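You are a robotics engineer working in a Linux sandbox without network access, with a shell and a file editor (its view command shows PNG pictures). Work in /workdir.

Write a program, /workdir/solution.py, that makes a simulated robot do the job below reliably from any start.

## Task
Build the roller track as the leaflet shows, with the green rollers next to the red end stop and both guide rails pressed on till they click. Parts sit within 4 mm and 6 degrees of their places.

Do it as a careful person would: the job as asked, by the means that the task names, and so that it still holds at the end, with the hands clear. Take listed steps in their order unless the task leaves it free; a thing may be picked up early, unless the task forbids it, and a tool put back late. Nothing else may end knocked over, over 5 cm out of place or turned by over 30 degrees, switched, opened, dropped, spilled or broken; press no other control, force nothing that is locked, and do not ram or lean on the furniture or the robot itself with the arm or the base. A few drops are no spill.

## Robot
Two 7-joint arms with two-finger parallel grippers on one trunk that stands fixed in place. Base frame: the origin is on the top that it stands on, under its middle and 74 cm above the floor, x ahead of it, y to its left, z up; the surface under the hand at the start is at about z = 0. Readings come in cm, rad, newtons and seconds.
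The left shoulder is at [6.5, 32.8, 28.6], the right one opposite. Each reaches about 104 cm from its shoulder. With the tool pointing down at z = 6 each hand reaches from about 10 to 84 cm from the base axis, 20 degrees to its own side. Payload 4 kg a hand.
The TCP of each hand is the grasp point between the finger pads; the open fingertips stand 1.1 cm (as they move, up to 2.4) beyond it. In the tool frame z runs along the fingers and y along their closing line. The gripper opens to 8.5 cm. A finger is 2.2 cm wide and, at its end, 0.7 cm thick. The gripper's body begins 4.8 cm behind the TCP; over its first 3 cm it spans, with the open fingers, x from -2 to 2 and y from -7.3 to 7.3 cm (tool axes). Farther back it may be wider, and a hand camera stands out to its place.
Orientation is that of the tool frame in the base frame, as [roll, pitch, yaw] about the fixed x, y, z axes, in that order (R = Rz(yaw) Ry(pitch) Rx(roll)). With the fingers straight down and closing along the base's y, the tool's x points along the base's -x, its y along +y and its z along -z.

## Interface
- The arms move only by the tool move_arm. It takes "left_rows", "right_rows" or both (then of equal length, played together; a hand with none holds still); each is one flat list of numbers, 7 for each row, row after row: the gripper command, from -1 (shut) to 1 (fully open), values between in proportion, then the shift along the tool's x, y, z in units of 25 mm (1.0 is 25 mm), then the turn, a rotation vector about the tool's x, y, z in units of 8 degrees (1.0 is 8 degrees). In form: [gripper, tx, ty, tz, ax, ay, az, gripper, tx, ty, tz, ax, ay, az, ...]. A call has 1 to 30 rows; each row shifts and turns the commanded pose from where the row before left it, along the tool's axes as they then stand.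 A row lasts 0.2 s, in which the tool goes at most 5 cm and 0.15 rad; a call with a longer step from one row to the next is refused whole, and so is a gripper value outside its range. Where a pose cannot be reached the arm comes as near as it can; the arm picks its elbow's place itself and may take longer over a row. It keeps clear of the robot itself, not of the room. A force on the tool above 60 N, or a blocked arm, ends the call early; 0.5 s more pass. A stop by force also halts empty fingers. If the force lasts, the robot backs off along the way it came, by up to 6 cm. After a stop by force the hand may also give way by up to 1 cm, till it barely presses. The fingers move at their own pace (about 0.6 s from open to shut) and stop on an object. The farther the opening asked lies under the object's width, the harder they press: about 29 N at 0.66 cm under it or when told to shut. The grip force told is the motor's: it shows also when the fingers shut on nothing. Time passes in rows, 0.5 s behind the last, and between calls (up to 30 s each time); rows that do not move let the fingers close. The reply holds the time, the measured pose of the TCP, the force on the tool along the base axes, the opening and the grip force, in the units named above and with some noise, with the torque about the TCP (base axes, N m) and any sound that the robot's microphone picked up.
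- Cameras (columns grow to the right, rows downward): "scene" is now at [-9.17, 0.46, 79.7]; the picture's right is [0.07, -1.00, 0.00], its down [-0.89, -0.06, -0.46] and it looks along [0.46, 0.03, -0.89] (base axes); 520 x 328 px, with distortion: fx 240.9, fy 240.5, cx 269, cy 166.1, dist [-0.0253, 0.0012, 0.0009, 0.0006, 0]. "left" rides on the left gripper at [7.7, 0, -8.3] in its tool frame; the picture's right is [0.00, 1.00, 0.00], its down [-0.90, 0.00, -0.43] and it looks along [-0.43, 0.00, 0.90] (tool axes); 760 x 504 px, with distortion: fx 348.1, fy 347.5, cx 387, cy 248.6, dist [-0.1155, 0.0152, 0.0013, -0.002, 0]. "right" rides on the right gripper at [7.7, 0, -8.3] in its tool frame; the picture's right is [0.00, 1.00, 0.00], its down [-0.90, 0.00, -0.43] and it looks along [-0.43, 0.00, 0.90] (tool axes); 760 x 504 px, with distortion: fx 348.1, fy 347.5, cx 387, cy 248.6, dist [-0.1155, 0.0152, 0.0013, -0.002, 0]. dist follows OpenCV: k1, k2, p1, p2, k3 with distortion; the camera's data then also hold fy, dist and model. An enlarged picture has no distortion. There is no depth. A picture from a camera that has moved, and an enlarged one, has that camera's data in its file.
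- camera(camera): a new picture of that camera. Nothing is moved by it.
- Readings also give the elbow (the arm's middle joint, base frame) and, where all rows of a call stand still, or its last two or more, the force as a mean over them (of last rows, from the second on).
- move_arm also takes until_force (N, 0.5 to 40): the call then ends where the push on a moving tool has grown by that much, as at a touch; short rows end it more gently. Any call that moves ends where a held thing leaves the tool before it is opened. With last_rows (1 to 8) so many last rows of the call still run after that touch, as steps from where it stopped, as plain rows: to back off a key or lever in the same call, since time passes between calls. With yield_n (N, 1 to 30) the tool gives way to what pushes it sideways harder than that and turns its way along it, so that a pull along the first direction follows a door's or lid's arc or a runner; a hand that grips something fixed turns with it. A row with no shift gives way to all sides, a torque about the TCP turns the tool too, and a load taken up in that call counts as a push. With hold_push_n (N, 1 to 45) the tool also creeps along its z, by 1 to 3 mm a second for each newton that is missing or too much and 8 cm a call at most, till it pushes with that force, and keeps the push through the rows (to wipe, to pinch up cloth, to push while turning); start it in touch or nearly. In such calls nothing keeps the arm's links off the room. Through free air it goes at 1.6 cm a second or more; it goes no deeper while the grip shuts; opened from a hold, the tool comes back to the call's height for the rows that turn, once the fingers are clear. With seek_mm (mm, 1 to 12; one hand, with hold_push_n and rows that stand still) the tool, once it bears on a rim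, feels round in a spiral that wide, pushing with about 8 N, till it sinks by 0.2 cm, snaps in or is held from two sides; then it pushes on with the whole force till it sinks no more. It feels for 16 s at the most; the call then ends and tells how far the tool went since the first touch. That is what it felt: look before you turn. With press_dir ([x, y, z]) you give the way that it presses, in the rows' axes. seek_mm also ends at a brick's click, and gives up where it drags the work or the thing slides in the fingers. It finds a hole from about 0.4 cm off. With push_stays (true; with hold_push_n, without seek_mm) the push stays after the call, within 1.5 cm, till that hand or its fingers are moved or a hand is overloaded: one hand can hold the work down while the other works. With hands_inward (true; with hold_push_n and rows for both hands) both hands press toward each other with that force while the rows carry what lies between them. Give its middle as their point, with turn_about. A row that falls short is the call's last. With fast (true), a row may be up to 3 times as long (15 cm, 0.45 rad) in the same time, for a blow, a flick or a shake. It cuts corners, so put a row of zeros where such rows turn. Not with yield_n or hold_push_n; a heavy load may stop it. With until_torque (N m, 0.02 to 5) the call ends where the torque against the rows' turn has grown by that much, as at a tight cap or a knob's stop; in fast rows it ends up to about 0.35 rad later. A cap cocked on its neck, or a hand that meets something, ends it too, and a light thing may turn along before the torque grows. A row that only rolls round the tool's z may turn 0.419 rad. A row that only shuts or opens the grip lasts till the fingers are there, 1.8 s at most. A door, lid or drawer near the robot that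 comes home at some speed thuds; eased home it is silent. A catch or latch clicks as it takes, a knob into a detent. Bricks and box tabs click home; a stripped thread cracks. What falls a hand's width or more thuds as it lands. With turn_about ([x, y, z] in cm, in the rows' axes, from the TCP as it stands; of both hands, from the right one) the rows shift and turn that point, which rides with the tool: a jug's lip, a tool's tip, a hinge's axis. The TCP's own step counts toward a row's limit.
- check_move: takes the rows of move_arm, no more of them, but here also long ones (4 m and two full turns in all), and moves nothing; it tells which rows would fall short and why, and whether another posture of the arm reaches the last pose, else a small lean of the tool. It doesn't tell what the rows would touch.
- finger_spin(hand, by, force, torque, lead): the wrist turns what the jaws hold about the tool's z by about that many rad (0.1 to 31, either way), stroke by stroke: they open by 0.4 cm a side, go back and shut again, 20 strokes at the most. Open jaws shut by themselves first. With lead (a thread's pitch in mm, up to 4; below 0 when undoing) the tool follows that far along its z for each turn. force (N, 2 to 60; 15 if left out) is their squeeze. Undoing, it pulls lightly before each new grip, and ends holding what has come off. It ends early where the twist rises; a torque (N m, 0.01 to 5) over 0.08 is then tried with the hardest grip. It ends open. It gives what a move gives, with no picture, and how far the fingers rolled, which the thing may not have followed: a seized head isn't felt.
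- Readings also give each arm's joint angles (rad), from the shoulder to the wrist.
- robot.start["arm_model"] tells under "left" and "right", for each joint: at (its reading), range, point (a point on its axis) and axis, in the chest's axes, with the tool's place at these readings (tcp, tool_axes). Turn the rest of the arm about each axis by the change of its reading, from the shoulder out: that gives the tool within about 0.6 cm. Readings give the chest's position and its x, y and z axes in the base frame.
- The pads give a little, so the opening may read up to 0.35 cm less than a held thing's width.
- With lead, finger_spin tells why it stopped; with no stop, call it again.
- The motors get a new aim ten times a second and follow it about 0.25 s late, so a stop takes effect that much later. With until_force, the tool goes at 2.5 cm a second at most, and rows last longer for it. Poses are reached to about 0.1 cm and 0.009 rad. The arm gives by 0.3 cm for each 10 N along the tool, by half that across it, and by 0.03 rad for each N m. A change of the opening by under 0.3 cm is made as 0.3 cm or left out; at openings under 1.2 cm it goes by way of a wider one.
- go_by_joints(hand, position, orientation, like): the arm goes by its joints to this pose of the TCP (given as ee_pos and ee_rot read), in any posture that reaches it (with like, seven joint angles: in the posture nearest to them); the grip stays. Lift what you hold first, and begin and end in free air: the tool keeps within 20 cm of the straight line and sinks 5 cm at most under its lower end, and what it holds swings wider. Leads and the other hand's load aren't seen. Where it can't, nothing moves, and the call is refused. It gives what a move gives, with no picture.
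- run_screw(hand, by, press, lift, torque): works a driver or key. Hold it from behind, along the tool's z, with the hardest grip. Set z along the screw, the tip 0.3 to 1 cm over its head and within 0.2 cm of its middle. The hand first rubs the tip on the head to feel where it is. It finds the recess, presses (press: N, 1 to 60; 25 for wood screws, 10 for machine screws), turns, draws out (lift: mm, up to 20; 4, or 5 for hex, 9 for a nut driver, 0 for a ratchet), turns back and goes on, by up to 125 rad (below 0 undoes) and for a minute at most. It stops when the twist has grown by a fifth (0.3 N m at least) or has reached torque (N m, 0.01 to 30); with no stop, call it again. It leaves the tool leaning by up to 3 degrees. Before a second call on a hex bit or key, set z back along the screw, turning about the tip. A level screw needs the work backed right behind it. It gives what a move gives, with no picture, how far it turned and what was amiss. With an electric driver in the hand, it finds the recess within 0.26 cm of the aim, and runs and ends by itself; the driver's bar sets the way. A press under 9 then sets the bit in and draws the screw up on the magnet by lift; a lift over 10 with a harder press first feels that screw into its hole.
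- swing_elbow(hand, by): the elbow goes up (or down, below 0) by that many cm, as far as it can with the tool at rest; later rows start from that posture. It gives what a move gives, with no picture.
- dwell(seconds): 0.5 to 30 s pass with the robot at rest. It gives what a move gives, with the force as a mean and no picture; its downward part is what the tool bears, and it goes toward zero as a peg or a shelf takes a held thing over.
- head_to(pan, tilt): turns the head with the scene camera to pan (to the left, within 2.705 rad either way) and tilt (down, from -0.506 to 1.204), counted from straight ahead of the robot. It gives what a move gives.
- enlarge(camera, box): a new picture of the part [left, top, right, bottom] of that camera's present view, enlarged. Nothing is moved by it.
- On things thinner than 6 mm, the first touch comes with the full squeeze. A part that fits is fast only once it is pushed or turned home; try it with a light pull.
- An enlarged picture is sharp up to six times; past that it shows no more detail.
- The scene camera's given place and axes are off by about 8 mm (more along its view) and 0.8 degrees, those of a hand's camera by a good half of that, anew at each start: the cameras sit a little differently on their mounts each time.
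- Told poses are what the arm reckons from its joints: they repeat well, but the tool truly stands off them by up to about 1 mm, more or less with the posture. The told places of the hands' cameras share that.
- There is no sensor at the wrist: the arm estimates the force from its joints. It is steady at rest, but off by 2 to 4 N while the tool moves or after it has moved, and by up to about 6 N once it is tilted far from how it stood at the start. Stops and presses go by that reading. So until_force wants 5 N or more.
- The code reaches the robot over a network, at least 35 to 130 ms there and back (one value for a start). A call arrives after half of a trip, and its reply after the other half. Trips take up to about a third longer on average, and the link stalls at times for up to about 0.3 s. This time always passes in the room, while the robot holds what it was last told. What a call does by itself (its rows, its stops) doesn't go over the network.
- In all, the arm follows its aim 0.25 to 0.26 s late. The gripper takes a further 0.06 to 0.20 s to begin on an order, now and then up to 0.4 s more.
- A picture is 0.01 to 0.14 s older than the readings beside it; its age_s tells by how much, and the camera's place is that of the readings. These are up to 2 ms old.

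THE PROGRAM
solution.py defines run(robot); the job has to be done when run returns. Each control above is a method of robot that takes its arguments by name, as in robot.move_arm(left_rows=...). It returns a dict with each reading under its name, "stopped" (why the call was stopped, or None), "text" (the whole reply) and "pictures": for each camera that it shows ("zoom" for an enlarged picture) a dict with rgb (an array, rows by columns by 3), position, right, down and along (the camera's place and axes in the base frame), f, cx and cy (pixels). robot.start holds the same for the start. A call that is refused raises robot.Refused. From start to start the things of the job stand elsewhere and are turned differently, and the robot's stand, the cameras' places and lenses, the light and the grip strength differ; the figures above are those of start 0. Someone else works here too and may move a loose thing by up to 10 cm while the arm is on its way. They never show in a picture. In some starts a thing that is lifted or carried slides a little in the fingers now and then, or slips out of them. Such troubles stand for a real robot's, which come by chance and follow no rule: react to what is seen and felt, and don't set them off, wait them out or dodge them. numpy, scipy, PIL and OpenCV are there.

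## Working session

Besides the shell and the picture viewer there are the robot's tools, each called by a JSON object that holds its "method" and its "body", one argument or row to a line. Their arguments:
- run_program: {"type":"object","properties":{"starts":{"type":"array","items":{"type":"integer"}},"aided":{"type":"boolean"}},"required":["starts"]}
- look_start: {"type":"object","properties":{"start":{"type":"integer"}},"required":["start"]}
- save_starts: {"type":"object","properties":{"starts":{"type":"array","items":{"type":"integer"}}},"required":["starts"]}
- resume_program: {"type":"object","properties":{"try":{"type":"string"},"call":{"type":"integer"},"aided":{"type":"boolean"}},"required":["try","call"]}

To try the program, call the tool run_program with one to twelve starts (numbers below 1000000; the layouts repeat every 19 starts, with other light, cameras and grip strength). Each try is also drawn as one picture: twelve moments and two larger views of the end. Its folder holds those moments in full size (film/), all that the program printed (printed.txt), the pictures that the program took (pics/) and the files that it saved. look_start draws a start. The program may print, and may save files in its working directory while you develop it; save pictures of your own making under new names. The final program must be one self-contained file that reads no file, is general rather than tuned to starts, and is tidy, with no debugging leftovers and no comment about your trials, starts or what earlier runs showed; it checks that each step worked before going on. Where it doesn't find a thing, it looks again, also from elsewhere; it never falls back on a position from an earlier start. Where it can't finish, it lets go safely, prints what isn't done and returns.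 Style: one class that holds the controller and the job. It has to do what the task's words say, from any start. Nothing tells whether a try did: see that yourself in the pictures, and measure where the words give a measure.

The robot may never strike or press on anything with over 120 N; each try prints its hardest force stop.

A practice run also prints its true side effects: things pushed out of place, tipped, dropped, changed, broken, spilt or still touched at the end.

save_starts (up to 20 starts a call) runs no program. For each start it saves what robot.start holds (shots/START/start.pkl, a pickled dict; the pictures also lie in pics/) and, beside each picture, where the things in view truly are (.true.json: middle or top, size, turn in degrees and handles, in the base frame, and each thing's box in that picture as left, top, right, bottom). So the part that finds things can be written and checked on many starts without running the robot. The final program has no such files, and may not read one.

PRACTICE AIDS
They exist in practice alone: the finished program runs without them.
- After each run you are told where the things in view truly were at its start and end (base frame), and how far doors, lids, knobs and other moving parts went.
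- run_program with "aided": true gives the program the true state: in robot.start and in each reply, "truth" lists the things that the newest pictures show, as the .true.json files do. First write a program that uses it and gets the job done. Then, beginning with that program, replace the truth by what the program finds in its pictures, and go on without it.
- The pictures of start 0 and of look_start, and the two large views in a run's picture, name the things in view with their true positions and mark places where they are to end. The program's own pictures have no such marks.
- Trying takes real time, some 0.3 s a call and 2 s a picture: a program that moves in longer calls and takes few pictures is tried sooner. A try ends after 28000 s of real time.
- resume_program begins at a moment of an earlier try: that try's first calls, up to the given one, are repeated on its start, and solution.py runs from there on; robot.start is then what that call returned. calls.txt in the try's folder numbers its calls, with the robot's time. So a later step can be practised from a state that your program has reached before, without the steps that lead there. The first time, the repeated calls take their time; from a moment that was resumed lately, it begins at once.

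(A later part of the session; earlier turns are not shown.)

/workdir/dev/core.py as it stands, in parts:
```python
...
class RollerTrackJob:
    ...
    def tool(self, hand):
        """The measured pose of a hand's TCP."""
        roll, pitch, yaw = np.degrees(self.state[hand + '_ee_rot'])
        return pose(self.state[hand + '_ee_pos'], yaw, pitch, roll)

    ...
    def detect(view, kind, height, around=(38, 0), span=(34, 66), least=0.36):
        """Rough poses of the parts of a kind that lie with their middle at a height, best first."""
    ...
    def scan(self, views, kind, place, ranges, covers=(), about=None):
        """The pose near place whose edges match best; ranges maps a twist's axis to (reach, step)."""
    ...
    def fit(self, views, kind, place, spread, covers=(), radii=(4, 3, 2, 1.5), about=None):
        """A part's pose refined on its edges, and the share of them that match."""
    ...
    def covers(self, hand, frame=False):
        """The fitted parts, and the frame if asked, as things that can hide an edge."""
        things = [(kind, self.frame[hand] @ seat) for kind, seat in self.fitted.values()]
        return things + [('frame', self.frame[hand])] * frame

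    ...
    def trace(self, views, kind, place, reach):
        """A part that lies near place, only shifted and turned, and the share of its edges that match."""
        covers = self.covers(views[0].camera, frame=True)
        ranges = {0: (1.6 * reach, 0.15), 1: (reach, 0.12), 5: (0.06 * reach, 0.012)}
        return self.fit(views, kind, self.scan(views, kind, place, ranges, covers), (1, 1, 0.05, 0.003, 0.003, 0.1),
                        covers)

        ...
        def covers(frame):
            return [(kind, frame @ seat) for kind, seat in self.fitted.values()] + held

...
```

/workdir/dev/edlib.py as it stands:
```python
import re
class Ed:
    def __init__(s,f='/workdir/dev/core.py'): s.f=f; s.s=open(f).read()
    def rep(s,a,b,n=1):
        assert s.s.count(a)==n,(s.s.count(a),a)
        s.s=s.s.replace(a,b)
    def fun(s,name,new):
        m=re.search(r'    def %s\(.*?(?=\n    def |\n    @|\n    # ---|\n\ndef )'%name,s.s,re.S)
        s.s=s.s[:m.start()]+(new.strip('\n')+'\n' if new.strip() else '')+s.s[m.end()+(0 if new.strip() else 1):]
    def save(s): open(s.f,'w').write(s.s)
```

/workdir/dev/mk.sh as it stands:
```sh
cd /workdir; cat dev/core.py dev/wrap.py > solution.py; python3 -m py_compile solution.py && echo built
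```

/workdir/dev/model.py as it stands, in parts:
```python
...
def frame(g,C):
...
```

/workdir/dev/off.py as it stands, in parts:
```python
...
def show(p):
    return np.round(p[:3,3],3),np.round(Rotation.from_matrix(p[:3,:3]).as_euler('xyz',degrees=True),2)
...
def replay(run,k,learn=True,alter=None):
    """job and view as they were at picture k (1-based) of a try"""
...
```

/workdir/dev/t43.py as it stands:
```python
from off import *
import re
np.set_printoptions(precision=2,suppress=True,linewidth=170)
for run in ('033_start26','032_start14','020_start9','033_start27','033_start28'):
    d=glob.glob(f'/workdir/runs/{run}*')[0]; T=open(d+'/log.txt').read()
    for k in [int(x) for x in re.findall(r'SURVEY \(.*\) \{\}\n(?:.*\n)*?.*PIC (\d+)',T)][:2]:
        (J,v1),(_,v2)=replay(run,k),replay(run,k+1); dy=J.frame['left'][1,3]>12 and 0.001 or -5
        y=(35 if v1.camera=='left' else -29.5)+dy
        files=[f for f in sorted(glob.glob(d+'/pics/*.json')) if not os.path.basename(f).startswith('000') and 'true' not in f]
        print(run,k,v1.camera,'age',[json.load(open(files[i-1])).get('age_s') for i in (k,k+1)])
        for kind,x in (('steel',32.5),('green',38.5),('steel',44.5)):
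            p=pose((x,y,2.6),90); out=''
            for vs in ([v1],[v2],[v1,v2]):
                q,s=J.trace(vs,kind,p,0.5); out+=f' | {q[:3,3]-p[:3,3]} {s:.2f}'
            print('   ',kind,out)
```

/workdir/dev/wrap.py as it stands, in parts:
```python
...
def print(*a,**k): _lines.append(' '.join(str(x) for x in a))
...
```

View /tmp/a.png

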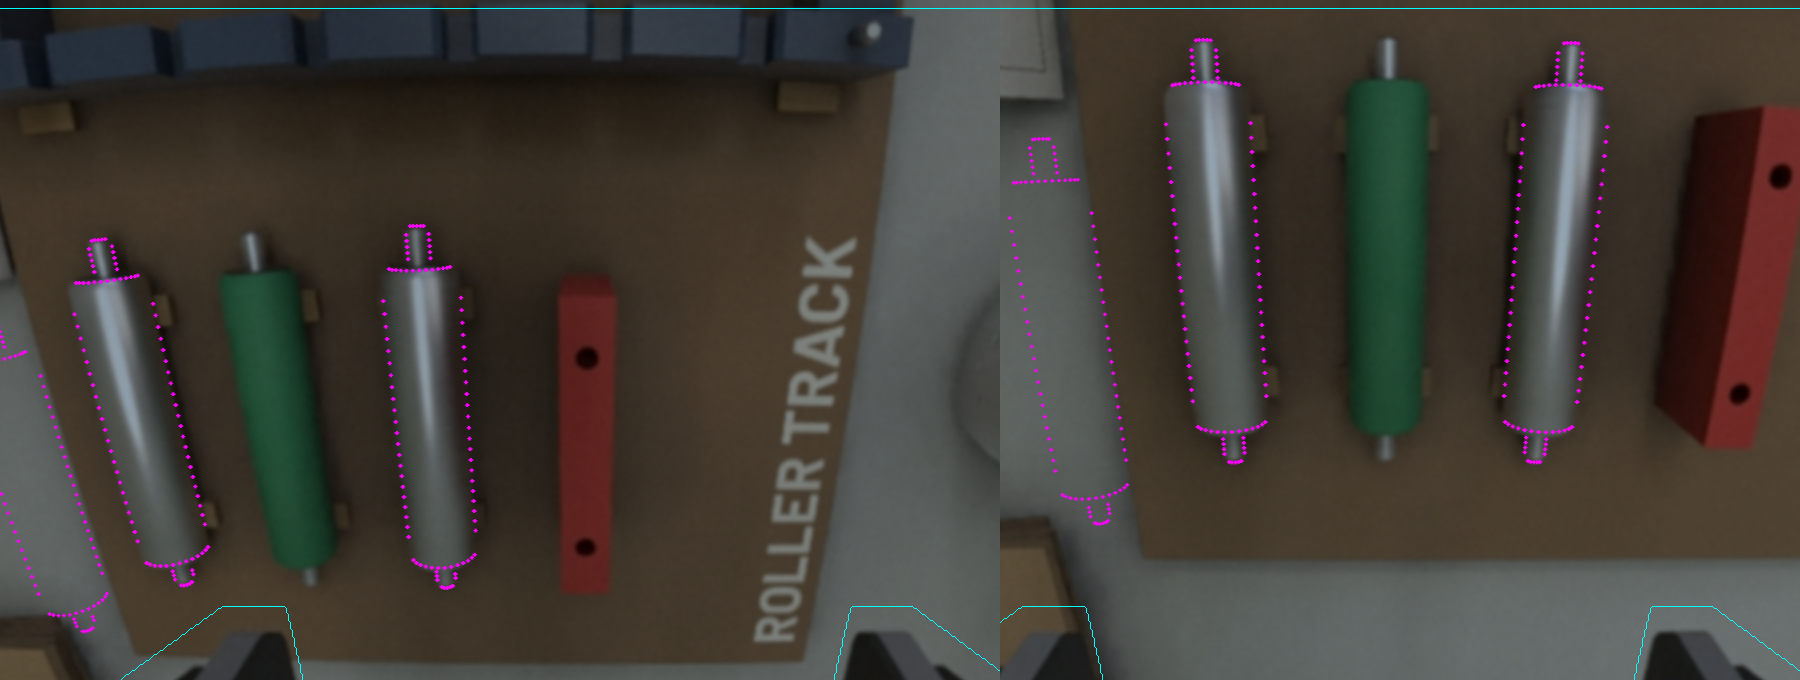

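```bash
cd /workdir/dev; export OMP_NUM_THREADS=1; cat > t44.py <<'E'
from off import *
alter=lambda im: np.clip(im*np.array((0.58,0.65,0.72)),0,255).astype(np.uint8)
(J,v1),(_,v2)=replay('032_start14',12,True,alter),replay('032_start14',13,True,alter)
y=v1.tool[1,3]+3; print(y,J.frame['left'][2,3])
for v in (v1,v2):
    for r in J.detect(v,'steel',J.frame['left'][2,3]+1.4,(33,y),(22,22))[:3]:
        q=J.scan([v1,v2],'steel',r,{0: (1.6 * 1.5, 0.15), 1: (1.5, 0.12), 5: (0.06 * 1.5, 0.012)},J.covers('left',True))
        p,s=J.trace([v1,v2],'steel',r,1.5); print(show(r),show(q),show(p),round(s,2))
E
python3 t44.py
```

```text
35.99 1.2002734229666387
(array([44.9 , 35.29,  2.6 ]), array([ 0.,  0., 90.])) (array([44.66, 35.14,  2.6 ]), array([ 0.,  0., 90.])) (array([44.556, 35.081,  2.682]), array([-0.000e+00, -3.000e-02,  9.018e+01])) 0.76
(array([32.6 , 35.59,  2.6 ]), array([ 0.,  0., 90.])) (array([32.84, 35.14,  2.6 ]), array([ 0.  ,  0.  , 92.06])) (array([32.906, 35.06 ,  2.604]), array([-0.000e+00,  5.000e-02,  9.188e+01])) 0.42
(array([50.  , 42.49,  2.6 ]), array([ 0.,  0., 85.])) (array([50.439, 42.   ,  2.6  ]), array([ 0. ,  0. , 90.5])) (array([50.521, 42.013,  2.582]), array([-0.000e+00, -1.000e-02,  8.998e+01])) 0.09
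(array([44.6 , 34.99,  2.6 ]), array([ 0.,  0., 90.])) (array([44.6 , 35.14,  2.6 ]), array([ 0.,  0., 90.])) (array([44.556, 35.081,  2.681]), array([-0.000e+00, -3.000e-02,  9.017e+01])) 0.77
(array([32.6 , 34.99,  2.6 ]), array([ 0.,  0., 90.])) (array([32.84, 35.14,  2.6 ]), array([ 0.  ,  0.  , 92.06])) (array([32.906, 35.06 ,  2.604]), array([-0.000e+00,  5.000e-02,  9.188e+01])) 0.42
(array([28.4 , 48.49,  2.6 ]), array([0., 0., 0.])) (array([26.45, 48.73,  2.6 ]), array([0., 0., 0.])) (array([26.318, 48.741,  2.577]), array([0.  , 0.  , 0.25])) 0.16
```

```bash
cd /workdir/dev; export OMP_NUM_THREADS=1; cat > e48.py <<'E'
from edlib import *
e=Ed()
e.fun('trace','''
    def trace(self, views, kind, place, reach):
        """A part that lies near place, only shifted and turned, and the share of its edges that match."""
        covers = self.covers(views[0].camera, frame=True)
        along = {0: (1.6 * reach, 0.15)}
        starts = [self.scan(views, kind, place, ranges, covers)
                  for ranges in (along, {**along, 1: (reach, 0.12), 5: (0.06 * reach, 0.012)})]
        return max((self.fit(views, kind, start, (1, 1, 0.05, 0.003, 0.003, 0.1), covers) for start in starts),
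                   key=lambda fit: fit[1])
''')
e.save()
E
python3 e48.py; python3 t44.py | cut -c150-; python3 t43.py | grep "steel" | cut -c1-110; sh mk.sh
```

```text
([-0.000e+00, -3.000e-02,  9.018e+01])) 0.76
 array([ 0.  , -0.  , 89.96])) 0.62
 array([-0.000e+00,  1.000e-02,  8.342e+01])) 0.1
([-0.000e+00, -3.000e-02,  9.017e+01])) 0.77
 array([-0.000e+00, -1.000e-02,  8.994e+01])) 0.61
, 0.  , 0.25])) 0.16
    steel  | [ 0.05 -0.06 -0.  ] 0.89 | [ 0.03  0.08 -0.01] 0.78 | [ 0.04  0.07 -0.01] 0.65
    steel  | [ 0.05 -0.13 -0.  ] 0.88 | [0.02 0.01 0.  ] 0.82 | [ 0.02 -0.01  0.02] 0.70
    steel  | [ 0.01 -0.04 -0.01] 0.88 | [-0.    0.06 -0.  ] 0.82 | [ 0.    0.04 -0.01] 0.73
    steel  | [-0.01 -0.1  -0.  ] 0.80 | [ 0.   -0.03  0.  ] 0.81 | [ 0.   -0.04 -0.02] 0.84
    steel  | [0.07 0.04 0.  ] 0.72 | [0.07 0.08 0.  ] 0.63 | [0.06 0.05 0.  ] 0.70
    steel  | [0.13 0.07 0.01] 0.72 | [0.06 0.09 0.01] 0.77 | [0.06 0.08 0.08] 0.77
    steel  | [ 0.02 -0.09  0.  ] 0.81 | [ 0.31 -0.01  0.  ] 0.68 | [-0.   -0.07  0.03] 0.73
    steel  | [ 0.03 -0.1   0.01] 0.84 | [-0.03 -0.04  0.02] 0.83 | [-0.02 -0.07  0.06] 0.86
    steel  | [ 0.01 -0.   -0.  ] 0.76 | [0.01 0.09 0.01] 0.60 | [ 0.01  0.04 -0.02] 0.68
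    steel  | [ 0.05 -0.03  0.  ] 0.72 | [0.02 0.06 0.01] 0.61 | [ 0.02 -0.    0.04] 0.66
    steel  | [-0.04 -0.05 -0.  ] 0.80 | [-0.08 -0.06  0.  ] 0.74 | [-0.06 -0.05  0.03] 0.75
    steel  | [-0.04 -0.02  0.02] 0.86 | [-0.07 -0.02  0.  ] 0.79 | [-0.07 -0.01  0.05] 0.83
    steel  | [-0.04 -0.1   0.  ] 0.64 | [ 0.34 -0.04 -0.  ] 0.68 | [-0.02 -0.09 -0.02] 0.60
    steel  | [-0.02 -0.05  0.  ] 0.70 | [-0.   -0.05  0.01] 0.74 | [-0.   -0.05 -0.02] 0.73
    steel  | [-0.05 -0.03  0.  ] 0.56 | [0.31 0.03 0.01] 0.72 | [-0.04  0.01 -0.02] 0.59
    steel  | [0.   0.01 0.  ] 0.72 | [-0.05  0.05  0.  ] 0.69 | [-0.04  0.03  0.04] 0.68
    steel  | [-0.03 -0.02 -0.01] 0.76 | [-0.02  0.02 -0.  ] 0.65 | [-0.02  0.01 -0.02] 0.71
    steel  | [-0.02 -0.01  0.  ] 0.82 | [ 0.   -0.01 -0.  ] 0.79 | [ 0.   -0.01 -0.02] 0.78
    steel  | [ 0.03 -0.01 -0.01] 0.79 | [ 0.02 -0.01  0.  ] 0.64 | [ 0.02 -0.01  0.01] 0.74
    steel  | [ 0.07 -0.04  0.01] 0.79 | [ 0.04 -0.02  0.  ] 0.78 | [ 0.04 -0.03  0.04] 0.82
built
```

{"method": "run_program", "body": {
  "starts": [21,26,41,45,55,62,64,77],
  "aided": true
}}

```text
start 21: the program ran to its end; ended at 645 s after 386 calls; force stops 0; side effects: none; picture: runs/037_start21/film.png
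truly, at the start (base frame, cm): steel roller middle [32.5, 30.0, 2.6], turned 0.0 degrees; steel roller middle [44.5, 30.0, 2.6], turned 0.0 degrees; steel roller middle [32.5, -34.5, 2.6], turned 0.0 degrees; steel roller middle [44.5, -34.5, 2.6], turned 0.0 degrees; green brake roller middle [38.5, 30.0, 2.6], turned 0.0 degrees; green brake roller middle [38.5, -34.5, 2.6], turned 0.0 degrees; end stop middle [26.5, 30.0, 3.7], turned 0.0 degrees; guide rail middle [33.5, -19.5, 2.3], turned 0.0 degrees; guide rail middle [33.5, -23.9, 2.3], turned 0.0 degrees; leaflet middle [59.9, 3.0, 13.3], turned -90.0 degrees; brown work board middle [32.5, 0.0, 0.9], turned -90.0 degrees; bundle of card pads middle [60.6, 52.0, 1.4], turned -87.0 degrees; track frame middle [32.5, 10.0, 4.1], turned 0.0 degrees; orange t-shirt middle [60.0, -40.0, 4.0], its own corners (two of the hem, then the upper outer ends) [[55.6, -40.6, 0.6], [60.1, -40.8, 0.5], [65.5, -47.8, 0.5], [58.7, -29.0, 0.5]], the middle of its top edge [64.7, -38.5, 0.6], 19% lying open; white clothes tub middle [60.2, -39.3, 3.8], turned -90.0 degrees
truly, at the end (base frame, cm): steel roller middle [34.7, 9.9, 4.6], turned 0.0 degrees; steel roller middle [30.2, 9.9, 4.6], turned 0.0 degrees; steel roller middle [25.9, 10.0, 4.6], turned 0.0 degrees; steel roller middle [21.4, 9.9, 4.6], turned 180.0 degrees; green brake roller middle [39.0, 9.8, 4.6], turned 0.0 degrees; green brake roller middle [43.4, 9.8, 4.6], turned 0.0 degrees; end stop middle [46.8, 9.9, 6.7], turned 0.0 degrees; guide rail middle [32.5, 16.8, 6.7], turned 0.0 degrees; guide rail middle [32.5, 3.0, 6.7], turned 0.0 degrees; orange t-shirt middle [60.0, -40.0, 4.0], its own corners (two of the hem, then the upper outer ends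) [[55.6, -40.6, 0.6], [60.1, -40.8, 0.5], [65.5, -47.8, 0.5], [58.7, -29.0, 0.5]], the middle of its top edge [64.7, -38.5, 0.6], 19% lying open; white clothes tub middle [60.2, -39.3, 3.8], turned -90.0 degrees; bundle of card pads middle [60.6, 52.0, 1.4], turned -87.0 degrees; track frame middle [32.5, 9.9, 4.1], turned 0.0 degrees
Setback: the right hand was stopped: stopped (right hand): the held thing left the tool; the commanded pose is
Setback: the steel roller is not in the fingers
Setback: the left hand was stopped: stopped in row 2 (left hand): the held thing left the tool; the commanded 
Setback: the steel roller is not in the fingers
Setback: the right hand was stopped: stopped in row 2 (right hand): the held thing left the tool; the commande
Setback: the green roller is not in the fingers
Setback: the right hand was stopped: stopped in row 2 (right hand): the held thing left the tool; the commande
Setback: the end stop is not in the fingers
The roller track is built.
calls 386 pics 98 t 644.6 cpu 173 maxelb 35.8

start 26: the program ran to its end; ended at 472 s after 293 calls; force stops 0; side effects: none; picture: runs/037_start26/film.png
truly, at the start (base frame, cm): steel roller middle [32.5, 35.0, 2.6], turned 0.0 degrees; steel roller middle [44.5, 35.0, 2.6], turned 0.0 degrees; steel roller middle [32.5, -29.5, 2.6], turned 0.0 degrees; steel roller middle [44.6, -33.7, 2.6], turned 180.0 degrees; green brake roller middle [38.5, 35.0, 2.6], turned 0.0 degrees; green brake roller middle [38.5, -29.5, 2.6], turned 0.0 degrees; end stop middle [26.5, 35.0, 3.7], turned 0.0 degrees; guide rail middle [33.5, -14.5, 2.3], turned 0.0 degrees; guide rail middle [33.5, -18.9, 2.3], turned 0.0 degrees; brown work board middle [32.5, 5.0, 0.9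], turned -90.0 degrees; track frame middle [32.5, 15.0, 4.1], turned 0.0 degrees; leaflet middle [59.9, 8.0, 13.3], turned -90.0 degrees; bundle of card pads middle [60.6, 57.0, 1.4], turned -87.0 degrees
truly, at the end (base frame, cm): steel roller middle [34.7, 15.0, 4.6], turned 0.0 degrees; steel roller middle [30.2, 14.9, 4.6], turned 0.0 degrees; steel roller middle [25.8, 15.0, 4.6], turned 0.0 degrees; steel roller middle [21.5, 14.9, 4.6], turned -180.0 degrees; green brake roller middle [39.0, 15.0, 4.6], turned 0.0 degrees; green brake roller middle [43.4, 15.0, 4.6], turned 0.0 degrees; end stop middle [46.8, 15.1, 6.7], turned 0.0 degrees; guide rail middle [32.5, 21.8, 6.7], turned 0.0 degrees; guide rail middle [32.5, 8.0, 6.7], turned 0.0 degrees; orange t-shirt middle [59.7, -34.8, 4.0], its own corners (two of the hem, then the upper outer ends) [[55.3, -35.4, 0.6], [59.8, -35.5, 0.5], [65.2, -42.5, 0.5], [58.4, -23.7, 0.5]], the middle of its top edge [64.4, -33.2, 0.6], 19% lying open; white clothes tub middle [59.9, -34.0, 3.8], turned -90.0 degrees; bundle of card pads middle [60.6, 57.0, 1.4], turned -87.0 degrees; track frame middle [32.5, 14.9, 4.1], turned 0.0 degrees; leaflet middle [59.9, 8.0, 13.3], turned -90.0 degrees
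The roller track is built.
calls 293 pics 81 t 471.6 cpu 71 maxelb 35.71

start 41: the program ran to its end; ended at 441 s after 285 calls; force stops 0; side effects: none; picture: runs/037_start41/film.png
truly, at the start (base frame, cm): steel roller middle [32.5, 35.0, 2.6], turned 0.0 degrees; steel roller middle [44.5, 35.0, 2.6], turned 0.0 degrees; steel roller middle [32.5, -29.5, 2.6], turned 0.0 degrees; steel roller middle [44.5, -29.5, 2.6], turned 0.0 degrees; green brake roller middle [38.8, 32.2, 2.6], turned -9.0 degrees; green brake roller middle [38.5, -29.5, 2.6], turned 0.0 degrees; end stop middle [26.5, 35.0, 3.7], turned 0.0 degrees; guide rail middle [33.5, -14.5, 2.3], turned 0.0 degrees; guide rail middle [33.5, -18.9, 2.3], turned 0.0 degrees; brown work board middle [32.5, 5.0, 0.9], turned -90.0 degrees; track frame middle [32.5, 15.0, 4.1], turned 0.0 degrees; leaflet middle [59.9, 8.0, 13.3], turned -90.0 degrees; bundle of card pads middle [60.6, 57.0, 1.4], turned -87.0 degrees
truly, at the end (base frame, cm): steel roller middle [34.6, 15.0, 4.6], turned 0.0 degrees; steel roller middle [30.2, 14.9, 4.6], turned 0.0 degrees; steel roller middle [25.8, 14.9, 4.6], turned 0.0 degrees; steel roller middle [21.4, 14.9, 4.6], turned 0.0 degrees; green brake roller middle [39.0, 14.9, 4.6], turned 0.0 degrees; green brake roller middle [43.4, 14.8, 4.6], turned 0.0 degrees; end stop middle [46.7, 14.9, 6.7], turned 0.0 degrees; guide rail middle [32.4, 21.8, 6.7], turned 0.0 degrees; guide rail middle [32.5, 8.0, 6.7], turned 0.0 degrees; orange t-shirt middle [59.7, -34.7, 4.0], its own corners (two of the hem, then the upper outer ends) [[55.3, -35.4, 0.6], [59.8, -35.5, 0.5], [65.2, -42.5, 0.5], [58.4, -23.7, 0.5]], the middle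 of its top edge [64.4, -33.2, 0.6], 19% lying open; white clothes tub middle [59.9, -34.0, 3.8], turned -90.0 degrees; bundle of card pads middle [60.6, 57.0, 1.4], turned -87.0 degrees; track frame middle [32.5, 14.9, 4.1], turned 0.0 degrees; leaflet middle [59.9, 8.0, 13.3], turned -90.0 degrees
The roller track is built.
calls 285 pics 81 t 440.8 cpu 71 maxelb 35.81

start 45: the program ran to its end; ended at 449 s after 290 calls; force stops 0; side effects: none; picture: runs/037_start45/film.png
truly, at the start (base frame, cm): steel roller middle [32.5, 35.0, 2.6], turned 0.0 degrees; steel roller middle [44.5, 35.0, 2.6], turned 0.0 degrees; steel roller middle [32.5, -29.5, 2.6], turned 0.0 degrees; steel roller middle [44.6, -33.7, 2.6], turned 180.0 degrees; green brake roller middle [38.5, 35.0, 2.6], turned 0.0 degrees; green brake roller middle [38.5, -29.5, 2.6], turned 0.0 degrees; end stop middle [26.5, 35.0, 3.7], turned 0.0 degrees; guide rail middle [33.5, -14.5, 2.3], turned 0.0 degrees; guide rail middle [33.5, -18.9, 2.3], turned 0.0 degrees; brown work board middle [32.5, 5.0, 0.9], turned -90.0 degrees; track frame middle [32.5, 15.0, 4.1], turned 0.0 degrees; leaflet middle [59.9, 8.0, 13.3], turned -90.0 degrees; orange t-shirt middle [59.7, -34.8, 4.0], its own corners (two of the hem, then the upper outer ends) [[55.3, -35.4, 0.6], [59.8, -35.5, 0.5], [65.2, -42.5, 0.5], [58.4, -23.7, 0.5]], the middle of its top edge [64.4, -33.2, 0.6], 19% lying open
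truly, at the end (base frame, cm): steel roller middle [34.6, 14.9, 4.6], turned 0.0 degrees; steel roller middle [30.2, 14.9, 4.6], turned 0.0 degrees; steel roller middle [25.8, 14.8, 4.6], turned 0.0 degrees; steel roller middle [21.5, 14.9, 4.6], turned 180.0 degrees; green brake roller middle [39.0, 14.8, 4.6], turned 0.0 degrees; green brake roller middle [43.4, 14.9, 4.6], turned 0.0 degrees; end stop middle [46.8, 14.9, 6.7], turned 0.0 degrees; guide rail middle [32.5, 21.8, 6.7], turned 0.0 degrees; guide rail middle [32.4, 8.0, 6.7], turned 0.0 degrees; orange t-shirt middle [59.7, -34.8, 4.0], its own corners (two of the hem, then the upper outer ends) [[55.3, -35.4, 0.6], [59.8, -35.5, 0.5], [65.2, -42.5, 0.5], [58.4, -23.7, 0.5]], the middle of its top edge [64.4, -33.2, 0.6], 19% lying open; white clothes tub middle [59.9, -34.0, 3.8], turned -90.0 degrees; bundle of card pads middle [60.6, 57.0, 1.4], turned -87.0 degrees; track frame middle [32.4, 14.9, 4.1], turned 0.0 degrees; leaflet middle [59.9, 8.0, 13.3], turned -90.0 degrees
The roller track is built.
calls 290 pics 82 t 449.4 cpu 73 maxelb 35.71

start 55: the program ran to its end; ended at 476 s after 306 calls; force stops 0; side effects: none; picture: runs/037_start55/film.png
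truly, at the start (base frame, cm): steel roller middle [32.5, 35.0, 2.6], turned 0.0 degrees; steel roller middle [44.5, 35.0, 2.6], turned 0.0 degrees; steel roller middle [32.5, -29.5, 2.6], turned 0.0 degrees; steel roller middle [44.5, -29.5, 2.6], turned 0.0 degrees; green brake roller middle [38.5, 35.0, 2.6], turned 0.0 degrees; green brake roller middle [38.5, -29.5, 2.6], turned 0.0 degrees; end stop middle [26.5, 35.0, 3.7], turned 0.0 degrees; guide rail middle [33.5, -14.5, 2.3], turned 0.0 degrees; guide rail middle [33.5, -18.9, 2.3], turned 0.0 degrees; brown work board middle [32.5, 5.0, 0.9], turned -90.0 degrees; leaflet middle [59.9, 8.0, 13.3], turned -90.0 degrees; track frame middle [32.5, 15.0, 4.1], turned 0.0 degrees; bundle of card pads middle [60.6, 57.0, 1.4], turned -87.0 degrees
truly, at the end (base frame, cm): steel roller middle [34.7, 14.9, 4.6], turned 0.0 degrees; steel roller middle [30.2, 14.9, 4.6], turned 0.0 degrees; steel roller middle [25.9, 15.0, 4.6], turned 0.0 degrees; steel roller middle [21.5, 15.0, 4.6], turned 0.0 degrees; green brake roller middle [39.1, 14.9, 4.6], turned 0.0 degrees; green brake roller middle [43.4, 14.9, 4.6], turned 0.0 degrees; end stop middle [46.7, 14.9, 6.7], turned 0.0 degrees; guide rail middle [32.5, 21.8, 6.7], turned 0.0 degrees; guide rail middle [32.5, 8.0, 6.7], turned 0.0 degrees; orange t-shirt middle [59.7, -34.8, 4.0], its own corners (two of the hem, then the upper outer ends) [[55.3, -35.4, 0.6], [59.8, -35.5, 0.5], [65.2, -42.5, 0.5], [58.4, -23.7, 0.5]], the middle of its top edge [64.4, -33.2, 0.6], 19% lying open; white clothes tub middle [59.9, -34.0, 3.8], turned -90.0 degrees; bundle of card pads middle [60.6, 57.0, 1.4], turned -87.0 degrees; track frame middle [32.5,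 14.9, 4.1], turned 0.0 degrees; leaflet middle [59.9, 8.0, 13.3], turned -90.0 degrees
Setback: the right hand was stopped: stopped in row 2 (right hand): the held thing left the tool; the commande
Setback: the green roller is not in the fingers
The roller track is built.
calls 306 pics 85 t 475.7 cpu 80 maxelb 35.87

start 62: the program ran to its end; ended at 820 s after 462 calls; force stops 0; side effects: none; picture: runs/037_start62/film.png
truly, at the start (base frame, cm): steel roller middle [32.5, 35.0, 2.6], turned 0.0 degrees; steel roller middle [44.5, 35.0, 2.6], turned 0.0 degrees; steel roller middle [32.5, -29.5, 2.6], turned 0.0 degrees; steel roller middle [44.5, -29.5, 2.6], turned 0.0 degrees; green brake roller middle [38.5, 35.0, 2.6], turned 0.0 degrees; green brake roller middle [38.5, -29.5, 2.6], turned 0.0 degrees; end stop middle [26.5, 35.0, 3.7], turned 0.0 degrees; guide rail middle [33.5, -14.5, 2.3], turned 0.0 degrees; guide rail middle [33.5, -18.9, 2.3], turned 0.0 degrees; bundle of card pads middle [60.6, 57.0, 1.4], turned -87.0 degrees; leaflet middle [59.9, 8.0, 13.3], turned -90.0 degrees; brown work board middle [32.5, 5.0, 0.9], turned -90.0 degrees; track frame middle [32.5, 15.0, 4.1], turned 0.0 degrees
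truly, at the end (base frame, cm): steel roller middle [34.7, 14.9, 4.6], turned 0.0 degrees; steel roller middle [30.3, 14.9, 4.6], turned 0.0 degrees; steel roller middle [25.8, 15.0, 4.6], turned 0.0 degrees; steel roller middle [21.4, 14.9, 4.6], turned 0.0 degrees; green brake roller middle [39.1, 14.9, 4.6], turned 0.0 degrees; green brake roller middle [43.5, 14.9, 4.6], turned 0.0 degrees; end stop middle [46.8, 15.0, 6.7], turned 0.0 degrees; guide rail middle [32.5, 21.8, 6.7], turned 0.0 degrees; guide rail middle [32.5, 8.0, 6.7], turned 180.0 degrees; orange t-shirt middle [60.1, -34.3, 4.0], its own corners (two of the hem, then the upper outer ends) [[55.7, -35.0, 0.6], [60.2, -35.0, 0.5], [65.7, -41.9, 0.5], [58.6, -23.3, 0.5]], the middle of its top edge [64.7, -32.6, 0.6], 19% lying open; white clothes tub middle [60.2, -33.5, 3.8], turned -89.0 degrees; bundle of card pads middle [60.6, 57.0, 1.4], turned -87.0 degrees; track frame middle [32.5, 14.9, 4.1], turned 0.0 degrees; leaflet middle [59.9, 8.0, 13.3], turned -90.0 degrees
Setback: the right hand was stopped: stopped in row 2 (right hand): the held thing left the tool; the commande
Setback: the steel roller is not in the fingers
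Setback: the right hand was stopped: stopped in row 3 (right hand): the held thing left the tool; the commande
Setback: the guide rail is not in the fingers
Setback: the guide rail did not click and has been turned over
The roller track is built.
calls 462 pics 108 t 820.2 cpu 478 maxelb 40.01

start 64: the program ran to its end; ended at 470 s after 289 calls; force stops 0; side effects: none; picture: runs/037_start64/film.png
truly, at the start (base frame, cm): steel roller middle [32.5, 35.0, 2.6], turned 0.0 degrees; steel roller middle [44.5, 35.0, 2.6], turned 0.0 degrees; steel roller middle [32.5, -29.5, 2.6], turned 0.0 degrees; steel roller middle [44.6, -33.7, 2.6], turned 180.0 degrees; green brake roller middle [38.5, 35.0, 2.6], turned 0.0 degrees; green brake roller middle [38.5, -29.5, 2.6], turned 0.0 degrees; end stop middle [26.5, 35.0, 3.7], turned 0.0 degrees; guide rail middle [33.5, -14.5, 2.3], turned 0.0 degrees; guide rail middle [33.5, -18.9, 2.3], turned 0.0 degrees; brown work board middle [32.5, 5.0, 0.9], turned -90.0 degrees; leaflet middle [59.9, 8.0, 13.3], turned -90.0 degrees; track frame middle [32.5, 15.0, 4.1], turned 0.0 degrees; bundle of card pads middle [60.6, 57.0, 1.4], turned -87.0 degrees
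truly, at the end (base frame, cm): steel roller middle [34.6, 15.0, 4.6], turned 0.0 degrees; steel roller middle [30.2, 15.0, 4.6], turned 0.0 degrees; steel roller middle [25.9, 14.9, 4.6], turned 0.0 degrees; steel roller middle [21.5, 14.9, 4.6], turned -180.0 degrees; green brake roller middle [39.0, 15.0, 4.6], turned 0.0 degrees; green brake roller middle [43.4, 15.0, 4.6], turned 0.0 degrees; end stop middle [46.7, 14.9, 6.7], turned 0.0 degrees; guide rail middle [32.5, 21.8, 6.7], turned 0.0 degrees; guide rail middle [32.5, 8.0, 6.7], turned 0.0 degrees; orange t-shirt middle [59.7, -34.8, 4.0], its own corners (two of the hem, then the upper outer ends) [[55.3, -35.4, 0.6], [59.8, -35.5, 0.5], [65.2, -42.5, 0.5], [58.4, -23.7, 0.5]], the middle of its top edge [64.4, -33.2, 0.6], 19% lying open; white clothes tub middle [59.9, -34.0, 3.8], turned -90.0 degrees; bundle of card pads middle [60.6, 57.0, 1.4], turned -87.0 degrees; track frame middle [32.5, 14.9, 4.1], turned 0.0 degrees; leaflet middle [59.9, 8.0, 13.3], turned -90.0 degrees
The roller track is built.
calls 289 pics 81 t 470.2 cpu 75 maxelb 35.71

start 77: the program ran to its end; ended at 455 s after 294 calls; force stops 0; side effects: none; picture: runs/037_start77/film.png
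truly, at the start (base frame, cm): steel roller middle [32.5, 35.0, 2.6], turned 0.0 degrees; steel roller middle [44.5, 35.0, 2.6], turned 0.0 degrees; steel roller middle [32.5, -29.5, 2.6], turned 0.0 degrees; steel roller middle [44.5, -29.5, 2.6], turned 0.0 degrees; green brake roller middle [38.5, 35.0, 2.6], turned 0.0 degrees; green brake roller middle [38.5, -29.5, 2.6], turned 0.0 degrees; end stop middle [26.5, 35.0, 3.7], turned 0.0 degrees; guide rail middle [31.4, -14.1, 2.3], turned -178.0 degrees; guide rail middle [33.5, -18.9, 2.3], turned 0.0 degrees; leaflet middle [59.9, 8.0, 13.3], turned -90.0 degrees; brown work board middle [32.5, 5.0, 0.9], turned -90.0 degrees; track frame middle [32.5, 15.0, 4.1], turned 0.0 degrees; bundle of card pads middle [60.6, 57.0, 1.4], turned -87.0 degrees
truly, at the end (base frame, cm): steel roller middle [34.7, 15.0, 4.6], turned 0.0 degrees; steel roller middle [30.3, 14.9, 4.6], turned 0.0 degrees; steel roller middle [25.8, 14.9, 4.6], turned 0.0 degrees; steel roller middle [21.5, 14.8, 4.6], turned 0.0 degrees; green brake roller middle [39.0, 14.8, 4.6], turned 0.0 degrees; green brake roller middle [43.4, 14.8, 4.6], turned 0.0 degrees; end stop middle [46.7, 14.9, 6.7], turned 0.0 degrees; guide rail middle [32.5, 21.8, 6.7], turned 180.0 degrees; guide rail middle [32.5, 8.0, 6.7], turned 0.0 degrees; orange t-shirt middle [59.7, -34.8, 4.0], its own corners (two of the hem, then the upper outer ends) [[55.3, -35.4, 0.6], [59.8, -35.5, 0.5], [65.2, -42.5, 0.5], [58.4, -23.7, 0.5]], the middle of its top edge [64.4, -33.2, 0.6], 19% lying open; white clothes tub middle [59.9, -34.0, 3.8], turned -90.0 degrees; bundle of card pads middle [60.6, 57.0, 1.4], turned -87.0 degrees; track frame middle [32.5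, 14.9, 4.1], turned 0.0 degrees; leaflet middle [59.9, 8.0, 13.3], turned -90.0 degrees
The roller track is built.
calls 294 pics 82 t 455.4 cpu 75 maxelb 35.69
```

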